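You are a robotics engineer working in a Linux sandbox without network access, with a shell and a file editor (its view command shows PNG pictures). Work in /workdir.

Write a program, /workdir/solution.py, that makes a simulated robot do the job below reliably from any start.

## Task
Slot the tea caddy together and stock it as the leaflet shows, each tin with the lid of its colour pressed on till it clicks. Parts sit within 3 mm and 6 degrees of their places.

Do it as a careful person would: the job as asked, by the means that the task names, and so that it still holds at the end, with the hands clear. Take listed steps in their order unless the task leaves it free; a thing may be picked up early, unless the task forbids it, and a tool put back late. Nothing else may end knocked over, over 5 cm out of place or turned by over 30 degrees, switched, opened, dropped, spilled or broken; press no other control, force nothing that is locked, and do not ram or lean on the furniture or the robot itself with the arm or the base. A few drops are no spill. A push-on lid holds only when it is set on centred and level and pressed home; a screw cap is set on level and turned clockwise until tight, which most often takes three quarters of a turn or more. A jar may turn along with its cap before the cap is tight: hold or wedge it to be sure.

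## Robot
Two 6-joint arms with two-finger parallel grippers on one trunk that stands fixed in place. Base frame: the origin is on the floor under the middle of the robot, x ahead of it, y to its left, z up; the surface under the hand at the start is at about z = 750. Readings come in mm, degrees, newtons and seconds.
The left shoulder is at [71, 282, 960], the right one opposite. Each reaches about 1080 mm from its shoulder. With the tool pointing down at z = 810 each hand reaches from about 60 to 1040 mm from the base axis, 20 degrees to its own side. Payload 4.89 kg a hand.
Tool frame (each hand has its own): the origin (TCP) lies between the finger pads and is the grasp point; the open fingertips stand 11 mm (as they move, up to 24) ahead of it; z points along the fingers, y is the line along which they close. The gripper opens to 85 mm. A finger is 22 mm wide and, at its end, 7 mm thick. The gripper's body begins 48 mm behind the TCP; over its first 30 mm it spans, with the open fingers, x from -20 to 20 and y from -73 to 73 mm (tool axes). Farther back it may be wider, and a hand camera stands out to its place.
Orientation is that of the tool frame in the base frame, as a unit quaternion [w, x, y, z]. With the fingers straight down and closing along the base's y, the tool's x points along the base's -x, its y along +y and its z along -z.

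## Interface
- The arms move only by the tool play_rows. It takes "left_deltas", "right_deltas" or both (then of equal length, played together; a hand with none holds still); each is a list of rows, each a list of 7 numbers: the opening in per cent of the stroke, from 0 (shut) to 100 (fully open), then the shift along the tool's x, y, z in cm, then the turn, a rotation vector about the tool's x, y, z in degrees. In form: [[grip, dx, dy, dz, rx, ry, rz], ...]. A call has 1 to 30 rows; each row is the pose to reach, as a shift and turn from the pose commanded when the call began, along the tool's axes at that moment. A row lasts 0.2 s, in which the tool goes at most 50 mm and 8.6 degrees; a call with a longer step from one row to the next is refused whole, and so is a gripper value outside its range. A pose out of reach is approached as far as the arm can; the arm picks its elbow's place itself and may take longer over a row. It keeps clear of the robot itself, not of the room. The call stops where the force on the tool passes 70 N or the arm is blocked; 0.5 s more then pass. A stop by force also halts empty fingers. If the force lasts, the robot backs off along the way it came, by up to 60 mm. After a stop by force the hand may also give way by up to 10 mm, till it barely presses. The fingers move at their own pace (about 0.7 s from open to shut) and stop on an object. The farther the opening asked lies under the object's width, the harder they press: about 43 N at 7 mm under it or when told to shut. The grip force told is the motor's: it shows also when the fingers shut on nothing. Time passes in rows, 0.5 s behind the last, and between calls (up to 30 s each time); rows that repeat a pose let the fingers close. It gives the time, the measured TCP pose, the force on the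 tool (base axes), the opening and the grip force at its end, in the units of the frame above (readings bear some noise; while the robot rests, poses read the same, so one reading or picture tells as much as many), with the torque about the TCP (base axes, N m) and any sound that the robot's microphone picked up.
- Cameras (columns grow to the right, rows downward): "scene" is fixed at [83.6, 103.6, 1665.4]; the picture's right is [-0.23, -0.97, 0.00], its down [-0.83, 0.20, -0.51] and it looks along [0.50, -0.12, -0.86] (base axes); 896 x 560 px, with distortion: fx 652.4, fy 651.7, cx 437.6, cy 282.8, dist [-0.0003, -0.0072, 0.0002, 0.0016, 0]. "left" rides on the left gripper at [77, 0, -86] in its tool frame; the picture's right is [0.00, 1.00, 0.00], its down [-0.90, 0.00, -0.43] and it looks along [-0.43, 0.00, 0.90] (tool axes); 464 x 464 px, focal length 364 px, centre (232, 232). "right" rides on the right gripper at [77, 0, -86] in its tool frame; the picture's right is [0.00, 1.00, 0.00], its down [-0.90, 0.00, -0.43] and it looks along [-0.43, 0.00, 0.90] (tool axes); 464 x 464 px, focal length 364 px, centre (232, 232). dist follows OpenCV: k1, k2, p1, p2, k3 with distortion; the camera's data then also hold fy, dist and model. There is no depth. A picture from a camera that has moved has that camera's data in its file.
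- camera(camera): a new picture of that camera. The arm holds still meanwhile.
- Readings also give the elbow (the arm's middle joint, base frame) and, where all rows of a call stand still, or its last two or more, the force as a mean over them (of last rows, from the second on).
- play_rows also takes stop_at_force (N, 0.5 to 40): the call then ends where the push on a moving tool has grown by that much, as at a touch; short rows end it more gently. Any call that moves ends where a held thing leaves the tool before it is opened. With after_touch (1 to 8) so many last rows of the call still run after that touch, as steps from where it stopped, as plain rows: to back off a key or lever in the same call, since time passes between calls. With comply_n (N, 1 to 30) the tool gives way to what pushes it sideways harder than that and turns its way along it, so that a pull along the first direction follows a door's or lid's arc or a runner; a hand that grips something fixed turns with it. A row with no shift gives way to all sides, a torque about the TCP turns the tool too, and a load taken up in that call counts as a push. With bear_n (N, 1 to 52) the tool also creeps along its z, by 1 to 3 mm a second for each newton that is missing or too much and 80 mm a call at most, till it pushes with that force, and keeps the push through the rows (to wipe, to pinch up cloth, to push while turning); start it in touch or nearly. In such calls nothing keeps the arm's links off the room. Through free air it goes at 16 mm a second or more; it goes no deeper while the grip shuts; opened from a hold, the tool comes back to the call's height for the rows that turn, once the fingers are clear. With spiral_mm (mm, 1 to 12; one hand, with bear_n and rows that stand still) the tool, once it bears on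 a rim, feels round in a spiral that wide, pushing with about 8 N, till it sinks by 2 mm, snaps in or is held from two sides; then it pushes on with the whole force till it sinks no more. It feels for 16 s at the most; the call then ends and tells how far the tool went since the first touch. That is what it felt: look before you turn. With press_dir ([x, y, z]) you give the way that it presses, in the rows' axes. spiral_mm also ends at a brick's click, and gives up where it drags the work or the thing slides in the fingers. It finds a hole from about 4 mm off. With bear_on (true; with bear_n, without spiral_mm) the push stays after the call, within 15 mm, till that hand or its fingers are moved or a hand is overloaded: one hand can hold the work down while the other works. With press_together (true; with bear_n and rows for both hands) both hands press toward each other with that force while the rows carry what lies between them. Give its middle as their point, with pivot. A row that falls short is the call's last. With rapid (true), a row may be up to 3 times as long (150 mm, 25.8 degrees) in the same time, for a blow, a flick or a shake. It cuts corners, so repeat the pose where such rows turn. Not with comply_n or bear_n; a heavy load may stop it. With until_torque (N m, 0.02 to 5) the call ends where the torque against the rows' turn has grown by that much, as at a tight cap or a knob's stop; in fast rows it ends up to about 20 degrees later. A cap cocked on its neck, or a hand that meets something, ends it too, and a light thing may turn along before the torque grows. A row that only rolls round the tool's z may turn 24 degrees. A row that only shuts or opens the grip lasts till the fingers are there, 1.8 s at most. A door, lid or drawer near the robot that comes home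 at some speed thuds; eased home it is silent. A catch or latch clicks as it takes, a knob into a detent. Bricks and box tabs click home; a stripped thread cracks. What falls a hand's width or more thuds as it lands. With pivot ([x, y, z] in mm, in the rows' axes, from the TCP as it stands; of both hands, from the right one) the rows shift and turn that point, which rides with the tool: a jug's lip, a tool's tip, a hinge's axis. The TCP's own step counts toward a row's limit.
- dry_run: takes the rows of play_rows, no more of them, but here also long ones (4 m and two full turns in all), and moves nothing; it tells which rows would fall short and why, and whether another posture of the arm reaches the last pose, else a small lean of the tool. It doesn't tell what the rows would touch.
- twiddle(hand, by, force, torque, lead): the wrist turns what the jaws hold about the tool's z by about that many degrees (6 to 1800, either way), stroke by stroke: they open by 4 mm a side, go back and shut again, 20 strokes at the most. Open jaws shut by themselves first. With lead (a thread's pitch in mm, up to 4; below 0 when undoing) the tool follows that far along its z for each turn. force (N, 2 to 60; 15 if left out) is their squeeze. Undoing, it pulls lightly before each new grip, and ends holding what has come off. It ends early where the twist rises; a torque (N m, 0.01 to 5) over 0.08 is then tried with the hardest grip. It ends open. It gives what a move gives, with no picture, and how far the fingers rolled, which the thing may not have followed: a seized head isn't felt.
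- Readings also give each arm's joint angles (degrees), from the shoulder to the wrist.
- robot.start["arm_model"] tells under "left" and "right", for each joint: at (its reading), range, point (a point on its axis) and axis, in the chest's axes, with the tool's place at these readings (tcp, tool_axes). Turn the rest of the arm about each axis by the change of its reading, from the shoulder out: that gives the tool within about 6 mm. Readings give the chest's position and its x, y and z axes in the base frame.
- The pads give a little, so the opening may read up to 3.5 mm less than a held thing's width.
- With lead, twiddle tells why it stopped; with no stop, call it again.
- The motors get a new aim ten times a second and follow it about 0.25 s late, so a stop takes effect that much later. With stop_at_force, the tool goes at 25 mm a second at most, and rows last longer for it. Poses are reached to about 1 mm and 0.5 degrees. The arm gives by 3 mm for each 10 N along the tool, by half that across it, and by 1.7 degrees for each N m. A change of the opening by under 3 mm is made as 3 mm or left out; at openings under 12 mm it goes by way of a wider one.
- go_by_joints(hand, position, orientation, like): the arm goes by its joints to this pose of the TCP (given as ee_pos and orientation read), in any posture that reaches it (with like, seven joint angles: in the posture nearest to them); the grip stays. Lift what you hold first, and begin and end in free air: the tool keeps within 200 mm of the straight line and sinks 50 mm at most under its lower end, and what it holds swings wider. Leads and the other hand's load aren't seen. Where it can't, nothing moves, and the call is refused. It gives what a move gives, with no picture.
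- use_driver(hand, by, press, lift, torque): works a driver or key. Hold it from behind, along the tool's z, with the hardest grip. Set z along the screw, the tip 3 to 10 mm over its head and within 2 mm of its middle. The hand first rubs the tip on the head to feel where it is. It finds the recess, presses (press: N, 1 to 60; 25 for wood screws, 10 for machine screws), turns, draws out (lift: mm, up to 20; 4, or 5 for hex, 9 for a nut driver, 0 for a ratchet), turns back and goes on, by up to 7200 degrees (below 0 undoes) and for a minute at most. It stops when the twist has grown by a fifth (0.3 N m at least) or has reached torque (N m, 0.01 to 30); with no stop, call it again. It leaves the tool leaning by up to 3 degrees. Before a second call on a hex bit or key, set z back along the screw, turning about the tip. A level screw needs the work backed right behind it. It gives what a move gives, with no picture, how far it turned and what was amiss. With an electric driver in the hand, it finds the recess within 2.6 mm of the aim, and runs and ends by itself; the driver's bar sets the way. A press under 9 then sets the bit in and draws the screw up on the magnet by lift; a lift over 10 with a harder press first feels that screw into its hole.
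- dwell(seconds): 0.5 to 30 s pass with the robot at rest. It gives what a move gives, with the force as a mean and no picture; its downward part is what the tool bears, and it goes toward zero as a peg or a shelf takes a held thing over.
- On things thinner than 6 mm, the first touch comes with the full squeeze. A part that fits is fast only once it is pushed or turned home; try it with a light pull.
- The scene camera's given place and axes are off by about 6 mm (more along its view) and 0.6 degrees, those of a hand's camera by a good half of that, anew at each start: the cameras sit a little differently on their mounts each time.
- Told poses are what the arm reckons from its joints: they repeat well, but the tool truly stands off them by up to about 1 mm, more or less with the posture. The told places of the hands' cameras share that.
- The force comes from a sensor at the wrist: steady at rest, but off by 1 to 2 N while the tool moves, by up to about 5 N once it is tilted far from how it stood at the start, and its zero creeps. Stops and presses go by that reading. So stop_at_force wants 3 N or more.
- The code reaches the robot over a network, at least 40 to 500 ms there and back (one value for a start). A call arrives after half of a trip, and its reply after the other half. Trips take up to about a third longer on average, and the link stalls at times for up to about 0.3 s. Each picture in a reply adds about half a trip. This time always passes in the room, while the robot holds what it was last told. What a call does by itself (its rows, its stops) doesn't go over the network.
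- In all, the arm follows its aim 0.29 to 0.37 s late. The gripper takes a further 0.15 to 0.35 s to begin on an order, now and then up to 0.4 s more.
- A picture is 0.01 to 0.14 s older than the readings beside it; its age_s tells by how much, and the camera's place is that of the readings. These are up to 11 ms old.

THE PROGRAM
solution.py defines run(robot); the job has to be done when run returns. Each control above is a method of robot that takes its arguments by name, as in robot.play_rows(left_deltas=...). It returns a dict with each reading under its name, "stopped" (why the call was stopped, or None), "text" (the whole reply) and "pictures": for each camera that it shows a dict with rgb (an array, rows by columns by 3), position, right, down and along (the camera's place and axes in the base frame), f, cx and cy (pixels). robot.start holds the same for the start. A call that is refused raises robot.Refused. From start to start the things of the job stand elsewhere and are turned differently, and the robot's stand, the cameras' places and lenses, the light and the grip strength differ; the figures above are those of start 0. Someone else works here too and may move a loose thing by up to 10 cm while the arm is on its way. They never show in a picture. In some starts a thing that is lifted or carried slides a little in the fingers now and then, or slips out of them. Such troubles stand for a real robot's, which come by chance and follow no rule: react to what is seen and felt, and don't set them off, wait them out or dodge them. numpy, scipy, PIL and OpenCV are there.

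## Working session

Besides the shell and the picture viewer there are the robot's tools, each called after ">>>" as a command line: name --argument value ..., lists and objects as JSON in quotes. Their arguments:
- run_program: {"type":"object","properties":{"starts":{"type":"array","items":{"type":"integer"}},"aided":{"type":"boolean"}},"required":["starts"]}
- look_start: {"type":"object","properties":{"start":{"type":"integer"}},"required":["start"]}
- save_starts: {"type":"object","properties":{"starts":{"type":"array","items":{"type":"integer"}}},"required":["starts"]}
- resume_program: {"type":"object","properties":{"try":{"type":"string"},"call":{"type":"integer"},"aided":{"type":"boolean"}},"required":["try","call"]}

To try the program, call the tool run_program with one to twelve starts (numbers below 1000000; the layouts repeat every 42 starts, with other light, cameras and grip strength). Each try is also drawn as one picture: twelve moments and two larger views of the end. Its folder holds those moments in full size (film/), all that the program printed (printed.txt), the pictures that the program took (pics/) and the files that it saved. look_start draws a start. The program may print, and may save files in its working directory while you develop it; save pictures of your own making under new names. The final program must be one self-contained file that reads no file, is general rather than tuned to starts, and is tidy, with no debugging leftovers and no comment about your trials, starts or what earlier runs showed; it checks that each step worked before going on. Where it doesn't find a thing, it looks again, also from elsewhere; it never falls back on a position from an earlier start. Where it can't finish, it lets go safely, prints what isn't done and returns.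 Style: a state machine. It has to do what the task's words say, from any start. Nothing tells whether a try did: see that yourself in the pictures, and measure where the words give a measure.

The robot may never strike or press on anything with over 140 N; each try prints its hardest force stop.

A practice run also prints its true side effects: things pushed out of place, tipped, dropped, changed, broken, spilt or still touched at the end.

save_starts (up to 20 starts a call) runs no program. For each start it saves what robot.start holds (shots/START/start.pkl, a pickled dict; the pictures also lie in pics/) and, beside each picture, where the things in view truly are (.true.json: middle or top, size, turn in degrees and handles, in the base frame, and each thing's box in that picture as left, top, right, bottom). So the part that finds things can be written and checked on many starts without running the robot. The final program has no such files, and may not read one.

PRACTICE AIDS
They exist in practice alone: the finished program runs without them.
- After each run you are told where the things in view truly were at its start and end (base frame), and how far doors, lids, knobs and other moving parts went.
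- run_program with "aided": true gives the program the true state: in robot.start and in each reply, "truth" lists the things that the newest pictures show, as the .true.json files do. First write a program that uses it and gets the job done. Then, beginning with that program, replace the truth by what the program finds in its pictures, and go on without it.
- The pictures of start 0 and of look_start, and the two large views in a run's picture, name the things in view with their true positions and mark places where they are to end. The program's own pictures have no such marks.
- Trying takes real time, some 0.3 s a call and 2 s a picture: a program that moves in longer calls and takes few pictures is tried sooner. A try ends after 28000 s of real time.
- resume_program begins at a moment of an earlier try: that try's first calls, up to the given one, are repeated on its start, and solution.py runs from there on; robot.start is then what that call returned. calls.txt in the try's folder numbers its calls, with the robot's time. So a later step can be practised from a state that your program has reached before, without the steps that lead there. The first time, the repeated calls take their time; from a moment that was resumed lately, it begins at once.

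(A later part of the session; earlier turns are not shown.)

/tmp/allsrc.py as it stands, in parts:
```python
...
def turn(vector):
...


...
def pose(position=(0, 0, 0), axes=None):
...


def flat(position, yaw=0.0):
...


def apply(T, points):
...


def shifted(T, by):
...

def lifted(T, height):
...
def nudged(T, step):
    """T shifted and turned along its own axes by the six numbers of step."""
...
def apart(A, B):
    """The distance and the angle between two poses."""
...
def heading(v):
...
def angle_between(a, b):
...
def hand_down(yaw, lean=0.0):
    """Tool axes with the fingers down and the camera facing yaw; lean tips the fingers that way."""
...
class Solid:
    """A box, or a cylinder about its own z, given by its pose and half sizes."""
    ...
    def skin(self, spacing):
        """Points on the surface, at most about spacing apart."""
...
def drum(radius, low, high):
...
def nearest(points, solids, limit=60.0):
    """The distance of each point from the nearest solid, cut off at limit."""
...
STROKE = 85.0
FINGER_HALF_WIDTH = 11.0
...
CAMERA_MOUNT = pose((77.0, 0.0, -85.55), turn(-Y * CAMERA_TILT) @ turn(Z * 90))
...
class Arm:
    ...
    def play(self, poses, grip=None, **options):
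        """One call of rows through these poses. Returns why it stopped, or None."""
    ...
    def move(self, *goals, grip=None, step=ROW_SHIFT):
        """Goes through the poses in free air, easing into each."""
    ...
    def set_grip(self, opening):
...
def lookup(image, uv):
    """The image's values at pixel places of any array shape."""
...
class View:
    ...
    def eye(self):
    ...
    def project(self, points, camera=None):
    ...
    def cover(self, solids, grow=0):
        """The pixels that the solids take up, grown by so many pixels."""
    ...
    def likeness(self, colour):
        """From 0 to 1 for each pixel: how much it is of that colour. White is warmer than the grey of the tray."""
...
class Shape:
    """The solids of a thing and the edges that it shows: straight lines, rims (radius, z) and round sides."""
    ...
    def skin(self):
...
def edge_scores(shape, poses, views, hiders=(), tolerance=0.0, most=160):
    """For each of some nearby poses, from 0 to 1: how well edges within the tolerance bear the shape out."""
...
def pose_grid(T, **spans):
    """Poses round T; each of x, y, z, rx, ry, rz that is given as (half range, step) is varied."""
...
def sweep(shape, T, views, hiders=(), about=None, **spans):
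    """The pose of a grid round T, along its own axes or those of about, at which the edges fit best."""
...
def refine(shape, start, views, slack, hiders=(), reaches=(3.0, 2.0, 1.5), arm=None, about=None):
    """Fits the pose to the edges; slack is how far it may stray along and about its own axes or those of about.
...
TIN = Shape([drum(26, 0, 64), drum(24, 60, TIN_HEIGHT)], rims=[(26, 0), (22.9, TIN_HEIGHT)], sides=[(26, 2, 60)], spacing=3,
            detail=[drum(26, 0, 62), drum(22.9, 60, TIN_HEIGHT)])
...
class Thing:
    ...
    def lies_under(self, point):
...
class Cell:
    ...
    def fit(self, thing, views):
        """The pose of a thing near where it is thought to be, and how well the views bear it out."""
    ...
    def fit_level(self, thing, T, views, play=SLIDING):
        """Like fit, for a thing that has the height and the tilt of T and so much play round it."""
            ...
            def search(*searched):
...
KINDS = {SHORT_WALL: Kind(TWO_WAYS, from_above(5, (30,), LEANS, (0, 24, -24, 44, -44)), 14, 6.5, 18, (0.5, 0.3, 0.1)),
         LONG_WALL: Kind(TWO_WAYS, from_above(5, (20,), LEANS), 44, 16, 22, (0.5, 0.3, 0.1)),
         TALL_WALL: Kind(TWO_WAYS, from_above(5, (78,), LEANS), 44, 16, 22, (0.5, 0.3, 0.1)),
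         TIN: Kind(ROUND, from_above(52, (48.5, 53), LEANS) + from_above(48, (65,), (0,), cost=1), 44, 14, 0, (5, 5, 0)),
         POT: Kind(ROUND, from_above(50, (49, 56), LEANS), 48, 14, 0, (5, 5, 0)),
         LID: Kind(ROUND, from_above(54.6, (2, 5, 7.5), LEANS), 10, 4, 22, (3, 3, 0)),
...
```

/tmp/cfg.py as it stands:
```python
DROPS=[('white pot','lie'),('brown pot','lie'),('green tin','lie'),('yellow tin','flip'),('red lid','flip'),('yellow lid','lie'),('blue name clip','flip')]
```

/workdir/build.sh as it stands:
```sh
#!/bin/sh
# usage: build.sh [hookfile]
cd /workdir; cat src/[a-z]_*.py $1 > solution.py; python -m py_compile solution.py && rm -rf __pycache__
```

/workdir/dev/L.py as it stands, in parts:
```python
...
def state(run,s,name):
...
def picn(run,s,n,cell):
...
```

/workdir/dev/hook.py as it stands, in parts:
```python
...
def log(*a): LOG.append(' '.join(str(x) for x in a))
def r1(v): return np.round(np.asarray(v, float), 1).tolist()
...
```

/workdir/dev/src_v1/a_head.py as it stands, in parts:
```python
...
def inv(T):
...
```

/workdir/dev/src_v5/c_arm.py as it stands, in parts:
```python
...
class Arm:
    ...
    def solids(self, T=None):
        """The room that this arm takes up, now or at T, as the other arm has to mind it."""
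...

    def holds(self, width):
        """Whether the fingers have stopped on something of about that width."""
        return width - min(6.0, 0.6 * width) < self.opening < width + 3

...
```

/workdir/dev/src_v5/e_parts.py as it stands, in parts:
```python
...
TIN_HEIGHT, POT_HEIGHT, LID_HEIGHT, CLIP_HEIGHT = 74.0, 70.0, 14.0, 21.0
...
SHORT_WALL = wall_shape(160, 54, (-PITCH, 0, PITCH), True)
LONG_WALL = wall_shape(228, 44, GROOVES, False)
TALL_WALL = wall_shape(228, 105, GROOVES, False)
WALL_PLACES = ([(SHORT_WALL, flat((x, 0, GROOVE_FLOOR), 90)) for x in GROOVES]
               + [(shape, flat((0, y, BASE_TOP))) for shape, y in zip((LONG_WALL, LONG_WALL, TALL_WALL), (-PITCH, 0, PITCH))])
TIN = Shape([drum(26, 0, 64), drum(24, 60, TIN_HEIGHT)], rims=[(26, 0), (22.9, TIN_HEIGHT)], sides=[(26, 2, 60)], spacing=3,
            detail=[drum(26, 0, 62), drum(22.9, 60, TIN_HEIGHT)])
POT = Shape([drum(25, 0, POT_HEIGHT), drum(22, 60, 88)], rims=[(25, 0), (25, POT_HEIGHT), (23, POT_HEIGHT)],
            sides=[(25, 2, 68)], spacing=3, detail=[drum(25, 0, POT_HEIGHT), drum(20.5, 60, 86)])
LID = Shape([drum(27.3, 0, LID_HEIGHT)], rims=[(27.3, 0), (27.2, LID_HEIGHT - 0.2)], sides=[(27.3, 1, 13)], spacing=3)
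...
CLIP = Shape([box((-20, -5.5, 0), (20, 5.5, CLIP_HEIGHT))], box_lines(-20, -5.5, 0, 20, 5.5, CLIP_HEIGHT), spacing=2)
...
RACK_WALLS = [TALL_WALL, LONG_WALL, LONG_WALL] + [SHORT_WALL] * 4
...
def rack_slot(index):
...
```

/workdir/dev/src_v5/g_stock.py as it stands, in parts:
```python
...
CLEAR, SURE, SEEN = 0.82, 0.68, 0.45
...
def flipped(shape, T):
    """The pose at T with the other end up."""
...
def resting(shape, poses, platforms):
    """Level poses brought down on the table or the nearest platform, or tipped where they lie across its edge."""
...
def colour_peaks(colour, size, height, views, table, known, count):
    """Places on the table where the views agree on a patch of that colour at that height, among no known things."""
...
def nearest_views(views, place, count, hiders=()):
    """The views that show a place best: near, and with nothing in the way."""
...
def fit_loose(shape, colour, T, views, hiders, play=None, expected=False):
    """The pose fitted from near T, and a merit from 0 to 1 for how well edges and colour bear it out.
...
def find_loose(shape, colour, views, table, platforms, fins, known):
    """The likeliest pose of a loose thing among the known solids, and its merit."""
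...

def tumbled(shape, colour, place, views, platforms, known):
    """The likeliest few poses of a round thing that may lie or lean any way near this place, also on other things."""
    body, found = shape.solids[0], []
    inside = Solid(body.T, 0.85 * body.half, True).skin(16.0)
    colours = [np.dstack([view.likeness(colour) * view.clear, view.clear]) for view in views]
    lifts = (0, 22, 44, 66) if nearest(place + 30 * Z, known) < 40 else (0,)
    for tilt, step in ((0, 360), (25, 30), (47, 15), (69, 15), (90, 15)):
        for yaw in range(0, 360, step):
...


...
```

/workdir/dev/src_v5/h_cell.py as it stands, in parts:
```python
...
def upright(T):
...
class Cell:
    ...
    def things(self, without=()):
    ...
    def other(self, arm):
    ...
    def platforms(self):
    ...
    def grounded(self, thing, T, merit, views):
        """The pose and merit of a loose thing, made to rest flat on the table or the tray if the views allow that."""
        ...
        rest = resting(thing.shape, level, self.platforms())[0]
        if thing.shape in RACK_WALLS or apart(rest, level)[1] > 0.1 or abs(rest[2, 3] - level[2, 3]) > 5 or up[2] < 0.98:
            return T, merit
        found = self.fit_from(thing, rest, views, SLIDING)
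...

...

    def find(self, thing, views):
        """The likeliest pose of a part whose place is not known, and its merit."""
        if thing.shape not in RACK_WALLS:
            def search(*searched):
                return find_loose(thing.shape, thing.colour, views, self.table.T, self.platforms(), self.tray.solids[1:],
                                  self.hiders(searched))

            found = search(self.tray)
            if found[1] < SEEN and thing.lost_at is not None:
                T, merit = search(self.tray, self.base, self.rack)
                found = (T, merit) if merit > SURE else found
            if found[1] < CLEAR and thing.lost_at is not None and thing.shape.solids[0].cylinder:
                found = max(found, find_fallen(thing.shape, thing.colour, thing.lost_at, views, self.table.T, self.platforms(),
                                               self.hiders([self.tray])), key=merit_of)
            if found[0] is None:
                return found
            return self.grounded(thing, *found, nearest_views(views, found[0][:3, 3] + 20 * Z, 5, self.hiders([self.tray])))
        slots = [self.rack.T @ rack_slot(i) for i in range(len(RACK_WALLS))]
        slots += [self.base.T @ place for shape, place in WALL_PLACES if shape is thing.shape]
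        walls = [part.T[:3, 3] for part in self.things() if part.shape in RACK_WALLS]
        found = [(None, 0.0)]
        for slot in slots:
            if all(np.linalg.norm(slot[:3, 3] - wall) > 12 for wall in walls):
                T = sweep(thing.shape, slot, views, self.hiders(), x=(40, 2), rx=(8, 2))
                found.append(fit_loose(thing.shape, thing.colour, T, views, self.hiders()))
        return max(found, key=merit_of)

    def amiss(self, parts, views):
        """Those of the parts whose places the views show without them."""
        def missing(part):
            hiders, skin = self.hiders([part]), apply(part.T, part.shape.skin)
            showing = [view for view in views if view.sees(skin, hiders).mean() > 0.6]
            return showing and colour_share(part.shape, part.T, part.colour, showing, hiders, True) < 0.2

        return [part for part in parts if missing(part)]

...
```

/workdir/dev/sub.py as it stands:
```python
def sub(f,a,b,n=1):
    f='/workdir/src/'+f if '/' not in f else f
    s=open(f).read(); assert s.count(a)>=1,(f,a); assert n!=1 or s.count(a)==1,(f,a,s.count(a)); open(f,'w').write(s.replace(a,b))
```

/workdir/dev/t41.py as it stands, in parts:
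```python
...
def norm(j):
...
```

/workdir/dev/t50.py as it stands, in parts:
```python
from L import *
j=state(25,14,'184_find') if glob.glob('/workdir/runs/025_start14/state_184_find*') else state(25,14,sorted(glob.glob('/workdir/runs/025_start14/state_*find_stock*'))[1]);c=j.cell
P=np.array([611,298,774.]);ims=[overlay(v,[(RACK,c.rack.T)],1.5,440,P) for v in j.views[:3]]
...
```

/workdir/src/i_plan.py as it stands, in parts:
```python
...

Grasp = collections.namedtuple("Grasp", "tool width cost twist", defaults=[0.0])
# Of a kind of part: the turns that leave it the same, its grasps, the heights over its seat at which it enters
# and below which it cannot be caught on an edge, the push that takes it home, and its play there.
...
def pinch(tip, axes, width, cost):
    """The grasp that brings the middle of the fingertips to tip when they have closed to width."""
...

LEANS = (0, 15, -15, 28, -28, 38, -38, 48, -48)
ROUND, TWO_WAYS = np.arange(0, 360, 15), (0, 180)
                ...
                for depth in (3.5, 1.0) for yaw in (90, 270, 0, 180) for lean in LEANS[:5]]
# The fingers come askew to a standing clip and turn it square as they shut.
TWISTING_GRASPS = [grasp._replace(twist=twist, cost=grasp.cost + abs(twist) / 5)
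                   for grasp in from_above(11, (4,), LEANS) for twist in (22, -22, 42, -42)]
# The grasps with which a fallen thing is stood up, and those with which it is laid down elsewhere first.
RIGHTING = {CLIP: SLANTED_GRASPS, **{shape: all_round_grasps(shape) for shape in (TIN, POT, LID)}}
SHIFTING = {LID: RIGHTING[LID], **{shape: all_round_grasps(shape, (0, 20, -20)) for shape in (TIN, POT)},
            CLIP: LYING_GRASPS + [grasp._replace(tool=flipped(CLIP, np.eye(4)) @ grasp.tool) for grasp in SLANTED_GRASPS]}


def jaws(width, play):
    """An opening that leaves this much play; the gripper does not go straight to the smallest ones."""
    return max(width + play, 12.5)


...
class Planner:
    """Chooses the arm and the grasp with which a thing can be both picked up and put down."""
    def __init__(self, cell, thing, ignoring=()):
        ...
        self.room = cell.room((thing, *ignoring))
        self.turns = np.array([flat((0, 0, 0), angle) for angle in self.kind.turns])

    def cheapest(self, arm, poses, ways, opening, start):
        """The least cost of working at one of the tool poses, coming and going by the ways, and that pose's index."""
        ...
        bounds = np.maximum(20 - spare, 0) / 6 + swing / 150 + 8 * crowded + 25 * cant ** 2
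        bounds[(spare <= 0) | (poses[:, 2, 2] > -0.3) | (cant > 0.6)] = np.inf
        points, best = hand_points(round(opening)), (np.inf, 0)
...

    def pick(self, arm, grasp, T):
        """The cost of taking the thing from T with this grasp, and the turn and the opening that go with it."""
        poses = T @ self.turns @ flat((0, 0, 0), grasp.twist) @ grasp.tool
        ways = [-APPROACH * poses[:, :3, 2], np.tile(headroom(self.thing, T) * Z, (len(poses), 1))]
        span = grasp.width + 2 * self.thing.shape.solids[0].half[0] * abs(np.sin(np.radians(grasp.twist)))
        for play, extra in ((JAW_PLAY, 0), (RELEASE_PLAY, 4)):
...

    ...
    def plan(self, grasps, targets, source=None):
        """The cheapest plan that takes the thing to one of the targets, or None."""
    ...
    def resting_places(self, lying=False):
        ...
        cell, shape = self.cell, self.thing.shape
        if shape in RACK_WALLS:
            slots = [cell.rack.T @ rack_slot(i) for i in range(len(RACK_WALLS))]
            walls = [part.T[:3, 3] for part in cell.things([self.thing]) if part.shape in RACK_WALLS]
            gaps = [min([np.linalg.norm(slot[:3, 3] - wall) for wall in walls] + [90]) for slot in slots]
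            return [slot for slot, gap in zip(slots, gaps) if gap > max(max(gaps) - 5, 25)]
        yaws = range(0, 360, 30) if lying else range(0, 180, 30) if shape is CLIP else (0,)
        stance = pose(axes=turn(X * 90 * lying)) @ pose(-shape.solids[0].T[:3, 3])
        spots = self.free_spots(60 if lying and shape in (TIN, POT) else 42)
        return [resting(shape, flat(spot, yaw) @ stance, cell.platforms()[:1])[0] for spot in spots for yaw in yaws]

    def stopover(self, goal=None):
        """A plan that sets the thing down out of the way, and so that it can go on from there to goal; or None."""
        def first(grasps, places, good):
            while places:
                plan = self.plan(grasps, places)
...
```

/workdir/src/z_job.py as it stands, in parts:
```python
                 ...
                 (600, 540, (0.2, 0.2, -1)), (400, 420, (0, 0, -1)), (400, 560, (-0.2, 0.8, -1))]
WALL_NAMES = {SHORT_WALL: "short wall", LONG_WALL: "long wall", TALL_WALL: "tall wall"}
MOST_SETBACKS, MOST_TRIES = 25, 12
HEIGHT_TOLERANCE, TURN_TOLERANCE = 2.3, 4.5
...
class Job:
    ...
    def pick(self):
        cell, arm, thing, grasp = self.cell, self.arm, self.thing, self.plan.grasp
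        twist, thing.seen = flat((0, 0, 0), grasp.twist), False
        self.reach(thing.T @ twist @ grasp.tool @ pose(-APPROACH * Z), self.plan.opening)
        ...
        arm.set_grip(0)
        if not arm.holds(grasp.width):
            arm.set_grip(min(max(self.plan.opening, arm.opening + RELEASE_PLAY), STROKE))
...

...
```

View /workdir/dev/o.png

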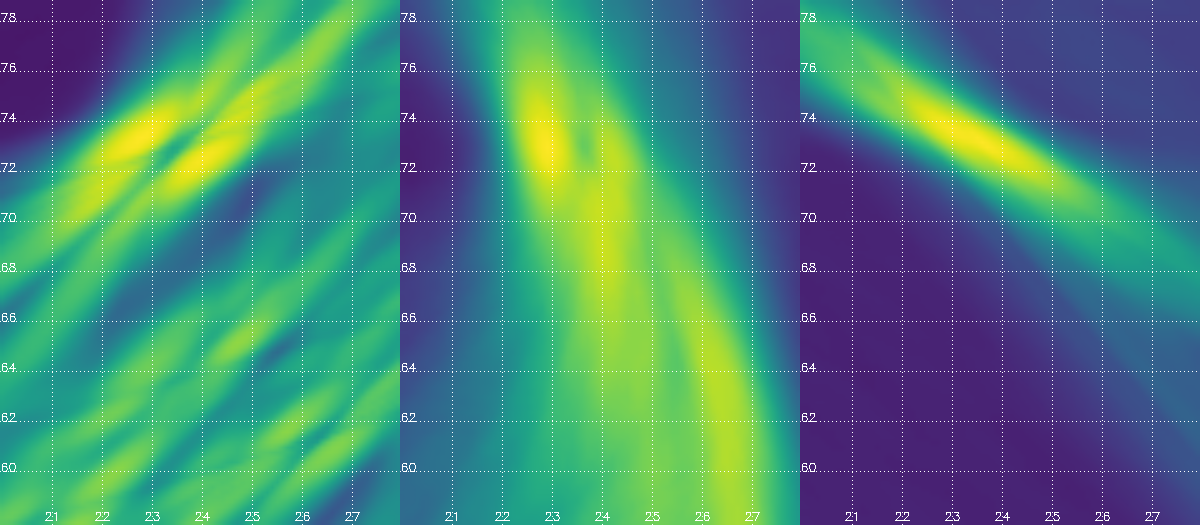

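```bash
cd /workdir/dev; cat > t57.py <<'E'
from L import *
import os
def camcalls(d): return [int(m) for m in re.findall(r'(\d+)_(?:left|right|scene)\.png',' '.join(sorted(glob.glob(d+'/pics/*.png')))) if int(m)>0]
def checkviews(run,s,f,nxt):
    """views taken between two states"""
    d=os.path.dirname(f);T=[int(x) for x in re.findall(r'^#(\d+) ',open(d+'/trace.txt').read(),re.M)]
    cams=[i for i in range(1,max(T)+1) if i not in set(T)];P=camcalls(d)
    a,b=(int(re.search(r'state_(\d+)',x)[1]) for x in (f,nxt))
    return [P[k] for k,i in enumerate(cams) if a<i<=b]
if __name__=='__main__':
  data=[];tray=[]
  for d in sorted(glob.glob('/workdir/runs/02[56]_start*')):
    run,s=int(d.split('/')[-1][:3]),int(d.split('start')[1]);fs=sorted(glob.glob(d+'/state_*'))
    for f,nx in zip(fs,fs[1:]):
        if 'check' in f:
            j=state(0,0,f)
            if j.final and j.thing.shape is TIN:
                vs=[picn(run,s,i,j.cell) for i in checkviews(run,s,f,nx)]
                for v in vs: v.opening=58;v.tool=v.told@inv(CAMERA_MOUNT)
                if vs: data.append((j,vs))
        if 'choose' in f and run==26:
            j=state(0,0,f)
            if j.thing.shape is TIN: (data if j.cell.base.lies_under(j.thing.middle) else tray).append((j,j.views))
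  print(len(data),len(tray))
  def use(rims,detail,sides):
    S=Shape(TIN.solids,rims=rims,sides=sides,spacing=3,detail=detail);TIN.points,TIN.ways,TIN.detail,TIN.sides=S.points,S.ways,S.detail,S.sides
  D=[drum(26,0,62),drum(24,60,72.2),drum(22.8,60,73.4)]
  for name,m in (('old',([(26,0),(22.9,74)],[drum(26,0,62),drum(22.9,60,74)],[(26,2,60)])),
     ('one',([(26,0),(22.8,73.4)],D,[(26,2,60)])),
     ('two',([(26,0),(22.8,73.4),(24.1,72.4)],D,[(26,2,60)])),
     ('disc+sh',([(26,0),(22.8,73.4),(26.3,61)],D,[(26,2,60)])),
     ('three',([(26,0),(22.8,73.4),(24.1,72.4),(26.3,61)],D,[(26,2,60)])),
     ('three62',([(26,0),(22.8,73.4),(24.1,72.4),(26,62)],D,[(26,2,60)]))):
    use(*m);home=[];up=[];spread=[];pair=[]
    for j,vs in data:
        c,p,g=j.cell,j.thing,j.step.goal;P=[]
        for v in vs[:2]:
            r=[c.fit_level(p,shifted(g,o),[v],(5,5,0)) for o in ((0,0,0),(2,0,0),(-1,1.7,0),(-1,-1.7,0))]
            Q=np.array([x[0][:2,3] for x in r]);spread.append(np.linalg.norm(Q-np.median(Q,0),axis=1).max());home.append(r[0][1]);P.append(Q[0])
            p.T=r[0][0];fr=c.fit(p,[v]);up.append(abs(fr[0][2,3]-g[2,3])*(fr[1]>r[0][1]+.1))
        if len(P)>1: pair.append(np.linalg.norm(P[0]-P[1]))
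    tm=[j.cell.fit(j.thing,vs)[1] for j,vs in tray]
    print(name,'home',np.percentile(home,[3,25,50]),'spread',np.percentile(spread,[50,75,90]),'pair',np.percentile(pair,[50,90]),'up',(np.array(up)>2).sum(),'of',len(up),'tray',np.percentile(tm,[3,25,50]))
E
python t57.py
```

```text
71 32
old home [0.55 0.66 0.74] spread [0.48 1.67 2.19] pair [0.8  1.96] up 27 of 97 tray [0.79 0.85 0.9 ]
one home [0.51 0.68 0.76] spread [0.23 1.91 2.25] pair [1.23 1.92] up 29 of 97 tray [0.83 0.88 0.92]
two home [0.6  0.72 0.78] spread [0.03 0.13 0.67] pair [0.65 1.34] up 5 of 97 tray [0.65 0.86 0.89]
disc+sh home [0.63 0.73 0.78] spread [0.02 0.35 1.56] pair [0.99 1.55] up 26 of 97 tray [0.77 0.85 0.89]
three home [0.63 0.71 0.76] spread [0.02 0.07 0.18] pair [0.91 1.31] up 7 of 97 tray [0.7  0.81 0.86]
three62 home [0.65 0.72 0.76] spread [0.03 0.08 0.29] pair [0.9  1.19] up 10 of 97 tray [0.63 0.82 0.86]
```

```bash
cd /workdir/dev; python - <<'E'
s=open('t57.py').read()
a=s.index("  for name,m in (('old'");b=s.index("    use(*m)")
s=s[:a]+'''  def M(r1=22.8,z1=73.4,r2=24.1,z2=72.4,rs=26,sh=None): return ([(26,0),(r1,z1),(r2,z2)]+([sh] if sh else []),[drum(26,0,62),drum(r2-.1,60,z2-.2),drum(r1,60,z1)],[(rs,2,60)])
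  for name,m in [(str(k),M(**k)) for k in ({},dict(r1=22.6),dict(z1=73.8),dict(z1=73.8,r1=22.6,z2=72.8),dict(r2=24.35),dict(z2=72.9),dict(z2=71.9),dict(rs=26.25),dict(rs=26.25,r2=24.3,sh=(26.5,61)),dict(rs=26.25,r2=24.3,sh=(26.3,60)))]:
'''+s[b:]
open('t58.py','w').write(s)
E
python t58.py
```

```text
71 32
{} home [0.6  0.72 0.78] spread [0.03 0.13 0.67] pair [0.65 1.34] up 5 of 97 tray [0.65 0.86 0.89]
{'r1': 22.6} home [0.64 0.75 0.79] spread [0.02 0.04 0.19] pair [0.55 1.06] up 12 of 97 tray [0.7  0.85 0.88]
{'z1': 73.8} home [0.51 0.7  0.77] spread [0.03 0.27 1.28] pair [0.79 1.36] up 13 of 97 tray [0.66 0.85 0.88]
{'z1': 73.8, 'r1': 22.6, 'z2': 72.8} home [0.67 0.77 0.82] spread [0.01 0.03 0.09] pair [0.46 0.91] up 6 of 97 tray [0.6  0.84 0.89]
{'r2': 24.35} home [0.66 0.74 0.8 ] spread [0.02 0.06 0.16] pair [0.95 1.36] up 1 of 97 tray [0.77 0.86 0.89]
{'z2': 72.9} home [0.62 0.73 0.8 ] spread [0.03 0.12 0.33] pair [0.5  1.17] up 3 of 97 tray [0.66 0.86 0.88]
{'z2': 71.9} home [0.53 0.67 0.74] spread [0.05 0.31 1.37] pair [0.72 1.4 ] up 34 of 97 tray [0.67 0.84 0.87]
{'rs': 26.25} home [0.6  0.74 0.83] spread [0.02 0.16 0.83] pair [0.64 1.17] up 3 of 97 tray [0.65 0.86 0.92]
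{'rs': 26.25, 'r2': 24.3, 'sh': (26.5, 61)} home [0.67 0.73 0.82] spread [0.02 0.05 0.09] pair [0.75 1.31] up 4 of 97 tray [0.74 0.84 0.89]
{'rs': 26.25, 'r2': 24.3, 'sh': (26.3, 60)} home [0.66 0.79 0.85] spread [0.02 0.05 0.11] pair [0.74 1.2 ] up 3 of 97 tray [0.72 0.85 0.89]
```

```bash
cd /workdir/dev; python - <<'E'
import re
s=open('t58.py').read()
a=s.index("for k in ({}");b=s.index("]:\n",a)
s=s[:a]+"for k in [dict(r1=22.65,z1=z1,r2=r2,z2=z2,rs=26.25,sh=sh) for z1,r2,z2 in ((73.6,24.3,72.9),(73.9,24.3,73.2),(73.6,24.2,73.3)) for sh in (None,(26.3,60))]"+s[b:]
open('t58.py','w').write(s)
E
python t58.py | cut -c14-
```

```text
 'z1': 73.6, 'r2': 24.3, 'z2': 72.9, 'rs': 26.25, 'sh': None} home [0.69 0.82 0.88] spread [0.01 0.03 0.06] pair [0.4  0.88] up 2 of 97 tray [0.77 0.85 0.91]
 'z1': 73.6, 'r2': 24.3, 'z2': 72.9, 'rs': 26.25, 'sh': (26.3, 60)} home [0.71 0.83 0.86] spread [0.02 0.04 0.27] pair [0.47 0.76] up 3 of 97 tray [0.72 0.82 0.86]
 'z1': 73.9, 'r2': 24.3, 'z2': 73.2, 'rs': 26.25, 'sh': None} home [0.68 0.82 0.88] spread [0.01 0.03 0.06] pair [0.37 0.79] up 1 of 97 tray [0.73 0.85 0.89]
 'z1': 73.9, 'r2': 24.3, 'z2': 73.2, 'rs': 26.25, 'sh': (26.3, 60)} home [0.72 0.81 0.86] spread [0.01 0.03 0.15] pair [0.44 0.65] up 3 of 97 tray [0.69 0.8  0.85]
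 'z1': 73.6, 'r2': 24.2, 'z2': 73.3, 'rs': 26.25, 'sh': None} home [0.68 0.83 0.88] spread [0.01 0.03 0.1 ] pair [0.27 0.58] up 3 of 97 tray [0.66 0.84 0.88]
 'z1': 73.6, 'r2': 24.2, 'z2': 73.3, 'rs': 26.25, 'sh': (26.3, 60)} home [0.71 0.83 0.87] spread [0.01 0.05 0.18] pair [0.33 0.59] up 3 of 97 tray [0.69 0.8  0.83]
```

```bash
cd /workdir/dev; python - <<'E'
from sub import sub
sub('e_parts.py','''TIN = Shape([drum(26, 0, 64), drum(24, 60, TIN_HEIGHT)], rims=[(26, 0), (22.9, TIN_HEIGHT)], sides=[(26, 2, 60)], spacing=3,
            detail=[drum(26, 0, 62), drum(22.9, 60, TIN_HEIGHT)])''','''TIN = Shape([drum(26, 0, 64), drum(24, 60, TIN_HEIGHT)], rims=[(26, 0), (24.3, 73.1), (22.65, 73.7)], sides=[(26.25, 2, 60)],
            spacing=3, detail=[drum(26, 0, 62), drum(24.2, 60, 72.9), drum(22.65, 60, 73.7)])''')
E
cat > t59.py <<'E'
from L import *
from t57 import checkviews
SH=globals()[sys.argv[1]];data=[];tray=[]
for d in sorted(glob.glob('/workdir/runs/02[56]_start*')):
    run,s=int(d.split('/')[-1][:3]),int(d.split('start')[1]);fs=sorted(glob.glob(d+'/state_*'))
    for f,nx in zip(fs,fs[1:]):
        if 'check' in f:
            j=state(0,0,f)
            if j.final and j.thing.shape is SH and not j.step.unpressed:
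                vs=[picn(run,s,i,j.cell) for i in checkviews(run,s,f,nx)]
                if vs: data.append((j,vs))
        if 'choose' in f and run==26:
            j=state(0,0,f)
            if j.thing.shape is SH and not j.cell.base.lies_under(j.thing.middle): tray.append((j,j.views))
print(len(data),len(tray))
def use(rims,detail,sides):
    S=Shape(SH.solids,rims=rims,sides=sides,spacing=3,detail=detail);SH.points,SH.ways,SH.detail,SH.sides=S.points,S.ways,S.detail,S.sides
def pot(ro=25,ri=23,h=70,rs=25,rb=25): return [(rb,0),(ro,h),(ri,h)],[drum(min(ro,rb),0,h),drum(20.5,60,86)],[(rs,2,68)]
def lid(rb=27.3,rt=27.2,h=13.8,rs=27.3,z0=0,extra=[]): return [(rb,z0),(rt,h)]+extra,[drum(min(rb,rt),z0,h)],[(rs,1,13)]
for k in eval(sys.argv[2]):
    use(*(pot if SH is POT else lid)(**k));home=[];up=[];spread=[];pair=[]
    for j,vs in data:
        c,p,g=j.cell,j.thing,j.step.goal;P=[]
        for v in vs[:2]:
            r=[c.fit_level(p,shifted(g,o),[v],KINDS[SH].play) for o in ((0,0,0),(2,0,0),(-1,1.7,0),(-1,-1.7,0))]
            Q=np.array([x[0][:2,3] for x in r]);spread.append(np.linalg.norm(Q-np.median(Q,0),axis=1).max());home.append(r[0][1]);P.append(Q[0])
            p.T=r[0][0];fr=c.fit(p,[v]);up.append(abs(fr[0][2,3]-g[2,3])*(fr[1]>r[0][1]+.1))
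        if len(P)>1: pair.append(np.linalg.norm(P[0]-P[1]))
    tm=[j.cell.fit(j.thing,vs)[1] for j,vs in tray]
    print(k,'home',np.percentile(home,[3,25,50]),'spread',np.percentile(spread,[50,75,90]),'pair',len(pair),np.percentile(pair,[50,90]),'up',(np.array(up)>2).sum(),'tray',np.percentile(tm,[3,25,50]))
E
python t59.py POT "[{},dict(ro=25.25),dict(ri=22.7),dict(ri=23.3),dict(h=70.5),dict(h=69.5),dict(rs=25.25)]" & python t59.py LID "[{},dict(rt=27.0),dict(rt=27.4),dict(h=13.3),dict(h=14.3),dict(rs=27.5,rb=27.5),dict(z0=.5),dict(z0=-.5)]" > /tmp/lid.txt; wait; cat /tmp/lid.txt
```

```text
50 36
{} home [0.67 0.86 0.9 ] spread [0.01 0.02 0.03] pair 2 [0.28 0.29] up 0 tray [0.77 0.9  0.92]
{'ro': 25.25} home [0.68 0.88 0.91] spread [0.01 0.01 0.02] pair 2 [0.28 0.34] up 0 tray [0.74 0.9  0.93]
{'ri': 22.7} home [0.76 0.87 0.91] spread [0.01 0.01 0.01] pair 2 [0.33 0.4 ] up 0 tray [0.76 0.9  0.94]
{'ri': 23.3} home [0.54 0.68 0.79] spread [0.02 0.03 0.05] pair 2 [0.3  0.32] up 0 tray [0.67 0.8  0.85]
{'h': 70.5} home [0.69 0.85 0.9 ] spread [0.01 0.02 0.02] pair 2 [0.45 0.55] up 0 tray [0.67 0.85 0.91]
{'h': 69.5} home [0.66 0.87 0.89] spread [0.01 0.02 0.05] pair 2 [0.27 0.4 ] up 0 tray [0.77 0.89 0.93]
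{'rs': 25.25} home [0.76 0.88 0.91] spread [0.01 0.01 0.03] pair 2 [0.27 0.3 ] up 0 tray [0.75 0.87 0.92]
57 32
{} home [0.79 0.87 0.88] spread [0.02 0.03 0.05] pair 7 [0.46 0.93] up 0 tray [0.88 0.95 0.97]
{'rt': 27.0} home [0.73 0.81 0.85] spread [0.03 0.07 0.33] pair 7 [0.5  0.93] up 2 tray [0.88 0.91 0.95]
{'rt': 27.4} home [0.78 0.86 0.88] spread [0.02 0.03 0.04] pair 7 [0.47 0.91] up 0 tray [0.89 0.94 0.97]
{'h': 13.3} home [0.75 0.84 0.88] spread [0.02 0.03 0.04] pair 7 [0.19 0.69] up 1 tray [0.89 0.92 0.96]
{'h': 14.3} home [0.81 0.87 0.9 ] spread [0.02 0.03 0.05] pair 7 [0.82 1.25] up 0 tray [0.86 0.92 0.97]
{'rs': 27.5, 'rb': 27.5} home [0.81 0.87 0.89] spread [0.01 0.02 0.03] pair 7 [0.46 0.94] up 0 tray [0.87 0.91 0.94]
{'z0': 0.5} home [0.8  0.85 0.89] spread [0.01 0.02 0.02] pair 7 [0.44 0.91] up 0 tray [0.9  0.93 0.96]
{'z0': -0.5} home [0.79 0.85 0.9 ] spread [0.02 0.03 0.05] pair 7 [0.48 1.  ] up 0 tray [0.87 0.93 0.96]
```

```bash
cd /workdir/dev; cp -r ../src src_v6; python - <<'E'
from sub import sub
sub('e_parts.py','rims=[(25, 0), (25, POT_HEIGHT), (23, POT_HEIGHT)],\n            sides=[(25, 2, 68)]','rims=[(25, 0), (25.1, POT_HEIGHT), (22.8, POT_HEIGHT)],\n            sides=[(25.15, 2, 68)]')
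s=open('/workdir/src/g_stock.py').read();a=s.index('def tumbled(')
s=s[:a]+'''def tumbled(shape, colour, place, views, platforms, known, alike):
    """The likeliest few poses of a thing that may lie or lean any way near this place, also on other things."""
    body, found = shape.solids[0], []
    spacing, steps, grid = ((16, (360, 30, 15, 15, 15), pose_grid(np.eye(4), x=(32, 4), y=(32, 4))) if body.cylinder else
                            (45, (10,) * 5, pose_grid(np.eye(4), x=(56, 8), y=(64, 4))))
    inside = Solid(body.T, 0.85 * body.half, body.cylinder).skin(spacing)
    colours = [np.dstack([view.likeness(colour), 1 + 0 * view.clear]) * (view.clear * ~view.cover(alike, 2))[..., None]
               for view in views]
    lifts = (0, 22, 44, 66) if nearest(place + 30 * Z, known) < 40 else (0,)
    for tilt, step in zip((0, 25, 47, 69, 90), steps):
        for yaw in range(0, 360, step):
            low = resting(shape, flat(place, yaw) @ grid @ pose(axes=turn(X * tilt)) @ inv(body.T), platforms)
            for lift in lifts:
                poses = pose(lift * Z) @ low
                points = inside @ poses[:, :3, :3].transpose(0, 2, 1) + poses[:, None, :3, 3]
                votes, counts = sum(lookup(image, view.project(points)).sum(1) for image, view in zip(colours, views)).T
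                shares = votes / (counts + len(inside) / 2)
                likely = np.argsort(-shares)[:40]
                if shares.max() > 0.2:
                    scores = edge_scores(shape, poses[likely], views, known, 4.0, 60) * shares[likely]
                    found.append((poses[likely[scores.argmax()]], scores.max()))
    return [T for T, _ in sorted(found, key=merit_of)[-10:]]


def find_fallen(shape, colour, last_seen, views, table, platforms, known, alike):
    """The likeliest pose of a round thing or a wall that may have fallen over, and its merit.

    Those of the known solids that are alike in colour are left out of the pictures."""
    body = shape.solids[0]

    def fitted(T):
        if not body.cylinder:
            T = sweep(shape, T, near, known, T @ body.T, y=(12, 3), z=(8, 4), ry=(6, 2), rz=(15, 3))
            T = sweep(shape, T, near, known, T @ body.T, x=(16, 2), y=(4, 2), z=(4, 2), rx=(12, 4))
        T, _ = refine(shape, T, near, (6, 6, 6, 10, 10, 0 if body.cylinder else 5), known, (7, 5, 4), about=T @ body.T)
        return fit_loose(shape, colour, T, near, known)

    best = None, 0.0
    peaks = colour_peaks(colour, 50, 30, views, table, known if body.cylinder else alike, 3)
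    for place in peaks + [lifted(pose(last_seen), table[2, 3])[:3, 3]]:
        near = nearest_views(views, place + 60 * Z, 5, known)
        starts = tumbled(shape, colour, place, near, platforms, known, alike) if near and best[1] < SURE else []
        if starts:
            found = max(map(fitted, starts), key=merit_of)
            best = max(best, found, fitted(flipped(shape, found[0])), key=merit_of)
    return best
'''
open('/workdir/src/g_stock.py','w').write(s)
s=open('/workdir/src/h_cell.py').read();a=s.index('    def find(self');b=s.index('    def amiss(')
s=s[:a]+'''    def find(self, thing, views):
        """The likeliest pose of a part whose place is not known, and its merit."""
        wall, hiders = thing.shape in RACK_WALLS, self.hiders([self.tray])
        found = self.find_slotted(thing, views) if wall else self.find_standing(thing, views)
        if found[1] < CLEAR and thing.lost_at is not None and thing.shape is not CLIP:
            alike = [solid for other in self.things() if other is self.base or other.shape in RACK_WALLS for solid in other.solids]
            found = max(found, find_fallen(thing.shape, thing.colour, thing.lost_at, views, self.table.T, self.platforms(),
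                                           hiders, alike * wall), key=merit_of)
        if found[0] is None:
            return found
        return self.grounded(thing, *found, nearest_views(views, found[0][:3, 3] + 20 * Z, 5, hiders))

    def find_standing(self, thing, views):
        def search(*searched):
            return find_loose(thing.shape, thing.colour, views, self.table.T, self.platforms(), self.tray.solids[1:],
                              self.hiders(searched))

        found = search(self.tray)
        if found[1] < SEEN and thing.lost_at is not None:
            T, merit = search(self.tray, self.base, self.rack)
            found = (T, merit) if merit > SURE else found
        return found

    def find_slotted(self, wall, views):
        slots = [self.rack.T @ rack_slot(i) for i in range(len(RACK_WALLS))]
        slots += [self.base.T @ place for shape, place in WALL_PLACES if shape is wall.shape]
        taken = [part.T[:3, 3] for part in self.things() if part.shape in RACK_WALLS]
        found = [(None, 0.0)]
        for slot in slots:
            if all(np.linalg.norm(slot[:3, 3] - place) > 12 for place in taken):
                T = sweep(wall.shape, slot, views, self.hiders(), x=(40, 2), rx=(8, 2))
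                found.append(fit_loose(wall.shape, wall.colour, T, views, self.hiders()))
        return max(found, key=merit_of)

'''+s[b:]
open('/workdir/src/h_cell.py','w').write(s)
sub('h_cell.py','''        if thing.shape in RACK_WALLS or apart(rest, level)[1] > 0.1 or abs(rest[2, 3] - level[2, 3]) > 5 or up[2] < 0.98:
''','''        slotted = thing.shape in RACK_WALLS and upright(T)
        if slotted or apart(rest, level)[1] > 0.1 or abs(rest[2, 3] - level[2, 3]) > 5 or up[2] < 0.98:
''')
sub('i_plan.py','''Grasp = collections.namedtuple("Grasp", "tool width cost twist", defaults=[0.0])
''','''# Fingers that come askew to a thing need slack in their opening, and they give it a twist as they shut.
Grasp = collections.namedtuple("Grasp", "tool width cost twist slack", defaults=[np.eye(4), 0.0])
''')
sub('i_plan.py','''LEANS = (0, 15''','''def scooping_grasps(wall):
    """Grasps by the faces of a fallen wall, at its top edge or a corner, with the fingers pitched to clear what it lies on."""
    (end, _, middle), depth, grasps = wall.solids[0].half, 15.0, []
    entries = list(itertools.product((0, end - 30, end - 9, 30 - end, 9 - end), (0, 20, -20)))
    entries += [(side * end, -side * lean) for side in (1, -1) for lean in (25, 45, 65)]
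    for (x, lean), pitch in itertools.product(entries, (0, 20, -20, 33, -33)):
        pivot = pose((x, 0, 2 * middle), hand_down(0, lean)) @ pose(depth / 2 * Z)
        grasp = pinch(apply(pivot, depth / 2 * Z), pivot[:3, :3], 5, abs(x) / 20 + abs(lean) / 10 + abs(pitch) / 2)
        grasps.append(grasp._replace(twist=pivot @ pose(axes=turn(X * pitch)) @ inv(pivot),
                                     slack=depth * abs(np.tan(np.radians(pitch)))))
    return grasps


def edge_grasps(wall):
    """Grasps across a fallen wall from its top edge to its bottom edge, if the fingers open that far."""
    end, _, middle = wall.solids[0].half
    return [pinch((x, depth - FINGER_HALF_WIDTH * abs(np.sin(np.radians(lean))), middle), turn(X * 90) @ hand_down(yaw, lean),
                  2 * middle, abs(x) / 10 + abs(depth - 4) + abs(lean) / 3)._replace(tool=None) for x in () for depth in () for yaw in () for lean in ()]


LEANS = (0, 15''')
s=open('/workdir/src/i_plan.py').read();a=s.index('def edge_grasps');b=s.index('LEANS = (0, 15')
s=s[:a]+'''def edge_grasps(wall):
    """Grasps across a fallen wall from its top edge to its bottom edge, if the fingers open that far."""
    end, _, middle = wall.solids[0].half
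    places = (0, 30, -30, end - 26, 26 - end, end - 6, 6 - end) if 2 * middle < STROKE else ()
    return [pinch((x, side * (depth - FINGER_HALF_WIDTH * abs(np.sin(np.radians(lean)))), middle),
                  turn(X * 90 * side) @ hand_down(0, lean), 2 * middle, abs(x) / 10 + abs(lean) / 3 + 4 - depth)
            for x, side, depth, lean in itertools.product(places, (1, -1), (4, 1.2), (0, 12, -12))]


'''+s[b:]
open('/workdir/src/i_plan.py','w').write(s)
sub('i_plan.py','''# The fingers come askew to a standing clip and turn it square as they shut.
TWISTING_GRASPS = [grasp._replace(twist=twist, cost=grasp.cost + abs(twist) / 5)
                   for grasp in from_above(11, (4,), LEANS) for twist in (22, -22, 42, -42)]''','''TWISTING_GRASPS = [Grasp(grasp.tool, grasp.width, grasp.cost + abs(yaw) / 5, flat((0, 0, 0), yaw), 40 * abs(np.sin(np.radians(yaw))))
                   for grasp in from_above(11, (4,), LEANS) for yaw in (22, -22, 42, -42)]''')
sub('i_plan.py','''for shape in (TIN, POT, LID)}}''','''for shape in (TIN, POT, LID)},
            **{wall: scooping_grasps(wall) for wall in WALL_NAMES}}''')
sub('i_plan.py','''            CLIP: LYING''','''            **{wall: edge_grasps(wall) for wall in WALL_NAMES},
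            CLIP: LYING''')
sub('z_job.py','''WALL_NAMES = {SHORT_WALL: "short wall", LONG_WALL: "long wall", TALL_WALL: "tall wall"}\n''','')
sub('e_parts.py','WALL_PLACES = (','''WALL_NAMES = {SHORT_WALL: "short wall", LONG_WALL: "long wall", TALL_WALL: "tall wall"}\nWALL_PLACES = (''')
sub('i_plan.py','''(cant > 0.6)]''','''(cant > self.most_cant)]''')
sub('i_plan.py','''for angle in self.kind.turns])
''','''for angle in self.kind.turns])
        self.most_cant = 1.0 if thing.shape in RACK_WALLS else 0.6
''')
sub('i_plan.py','T @ self.turns @ flat((0, 0, 0), grasp.twist) @ grasp.tool','T @ self.turns @ grasp.twist @ grasp.tool')
sub('i_plan.py','span = grasp.width + 2 * self.thing.shape.solids[0].half[0] * abs(np.sin(np.radians(grasp.twist)))','span = grasp.width + grasp.slack')
s=open('/workdir/src/i_plan.py').read();a=s.index('        if shape in RACK_WALLS:\n            slots');b=s.index('        yaws = range')
s=s[:a]+'''        stance = pose(axes=turn(X * 90 * lying)) @ pose(-shape.solids[0].T[:3, 3])
        if shape in RACK_WALLS:
            places = ([resting(shape, T @ stance, cell.platforms())[0] for T in cell.table.T @ BRINKS] if lying else
                      [cell.rack.T @ rack_slot(i) for i in range(len(RACK_WALLS))])
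            others = cell.hiders([self.thing] + [cell.rack] * (not lying))
            gaps = [nearest(apply(T, shape.skin), others, 20.0 if lying else 85.0).min() for T in places]
            return [T for T, gap in zip(places, gaps) if gap > max(max(gaps) - 5, 8)]
'''+s[b:]
s=s.replace('''        yaws = range(0, 360, 30) if lying else range(0, 180, 30) if shape is CLIP else (0,)
        stance = pose(axes=turn(X * 90 * lying)) @ pose(-shape.solids[0].T[:3, 3])
''','''        yaws = range(0, 360, 30) if lying else range(0, 180, 30) if shape is CLIP else (0,)
''')
s=s.replace('''        if shape in RACK_WALLS:
            return first(self.kind.grasps, stands, handy)
        if upright(self.thing.T):
''','''        if shape in RACK_WALLS and self.thing.T[2, 2] > 0.98:
            return first(self.kind.grasps, stands, handy)
        if shape not in RACK_WALLS and upright(self.thing.T):
''')
s=s.replace('''

def jaws(''','''# Places on the table at which a lying wall juts out over the edge with a top corner.
BRINKS = np.array([flat(place, yaw + skew) for along in range(130, 560, 70) for skew in (25, -25)
                   for place, yaw in (((along, 24, 0), 0), ((24, along, 0), -90))])


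def jaws(''')
open('/workdir/src/i_plan.py','w').write(s)
sub('z_job.py','twist, thing.seen = flat((0, 0, 0), grasp.twist), False','twist, thing.seen = grasp.twist, False')
sub('z_job.py','if not arm.holds(grasp.width):','if not arm.holds(grasp.width, grasp.slack):')
sub('c_arm.py','''    def holds(self, width):
        """Whether the fingers have stopped on something of about that width."""
        return width - min(6.0, 0.6 * width) < self.opening < width + 3''','''    def holds(self, width, slack=0.0):
        """Whether the fingers have stopped on something of about that width, which may lie askew between them."""
        return width - min(6.0, 0.6 * width) < self.opening < width + 3 + 1.5 * slack''')
E
cat > t60.py <<'E'
from L import *
j=state(25,14,sorted(glob.glob('/workdir/runs/025_start14/state_*find_stock*'))[1]);c=j.cell
p=next(p for p in c.parts if p.T is None);t=time.time();T,m=c.find(p,j.views);p.T=T
print(p.name,round(m,2),p.middle,round(heading(T[:3,0])),angle_between(T[:3,2],Z),round(time.time()-t,1))
c.unexplored=[];step=next(s for s in j.steps if s.thing is p)
for k in range(3):
    pl=Planner(c,p);t=time.time();r=pl.plan(KINDS[p.shape].grasps,[step.aim]);f=r is not None;r=r or pl.stopover(step.aim)
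    if not r: print('none',time.time()-t);break
    tool=p.T@r.turn@r.grasp.twist@r.grasp.tool
    print(f,r.arm.hand,round(r.cost,1),'w',r.grasp.width,r.opening,r.grasp.tool[:3,3],'z',tool[:3,2],'->',apply(inv(c.table.T),r.target[:3,3]),round(angle_between(r.target[:3,2],Z)),round(time.time()-t,1))
    p.T=r.target
    if f: break
E
python t60.py
```

```text
long wall 0.82 [611.31 299.68 774.2 ] 52 89.99544919396153 16.5
False left 10.7 w 44.0 55.0 [ -0.   -20.86  22.  ] z [ 0. -0. -1.] -> [ 43.94 470.7    2.5 ] 90 4.8
False left 41.4 w 5 21.459553513993036 [-84.    0.   53.6] z [ 0.32 -0.88 -0.34] -> [ 97.56 389.28   8.  ] 0 1.7
True left 5.0 w 5 16.0 [-0.   0.  44.6] z [-0.  0. -1.] -> [171.62 124.63  19.93] 0 0.0
```

```bash
cd /workdir; cat > dev/hook_wall.py <<'E'

FELL = {}
def BEFORE(job, name):
    if name == 'sight' and job.thing.shape is CLIP: return job.finish
    if name == 'carry' and job.thing.shape in RACK_WALLS and job.origin[2, 2] > .99 and job.thing not in FELL:
        rng = np.random.default_rng(int(job.cell.base.T[0, 3]) * 10 + len(FELL)); FELL[job.thing] = 1
        if rng.random() < CHANCE:
            arm = job.arm; off = (rng.uniform(-6, 6), rng.choice([-1, 1]) * rng.uniform(3, 9), 14 + rng.uniform(8, 35), rng.uniform(-3, 3), rng.uniform(-3, 3), rng.uniform(-3, 3))
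            log('drop', job.thing.name, r1(off))
            try:
                arm.move(nudged(job.origin, off) @ inv(job.thing.in_hand), step=20)
            except Trouble: return
            arm.set_grip(14); arm.play([shifted(arm.aim, 35 * Z), shifted(arm.aim, 70 * Z)]); arm.set_grip(0)
            job.trouble = 'dropped'
            return job.recover
E
echo "CHANCE=0.4" > /tmp/cfg.py; ./build.sh "dev/hook.py dev/hook_wall.py /tmp/cfg.py"
```

```text
(no output)
```

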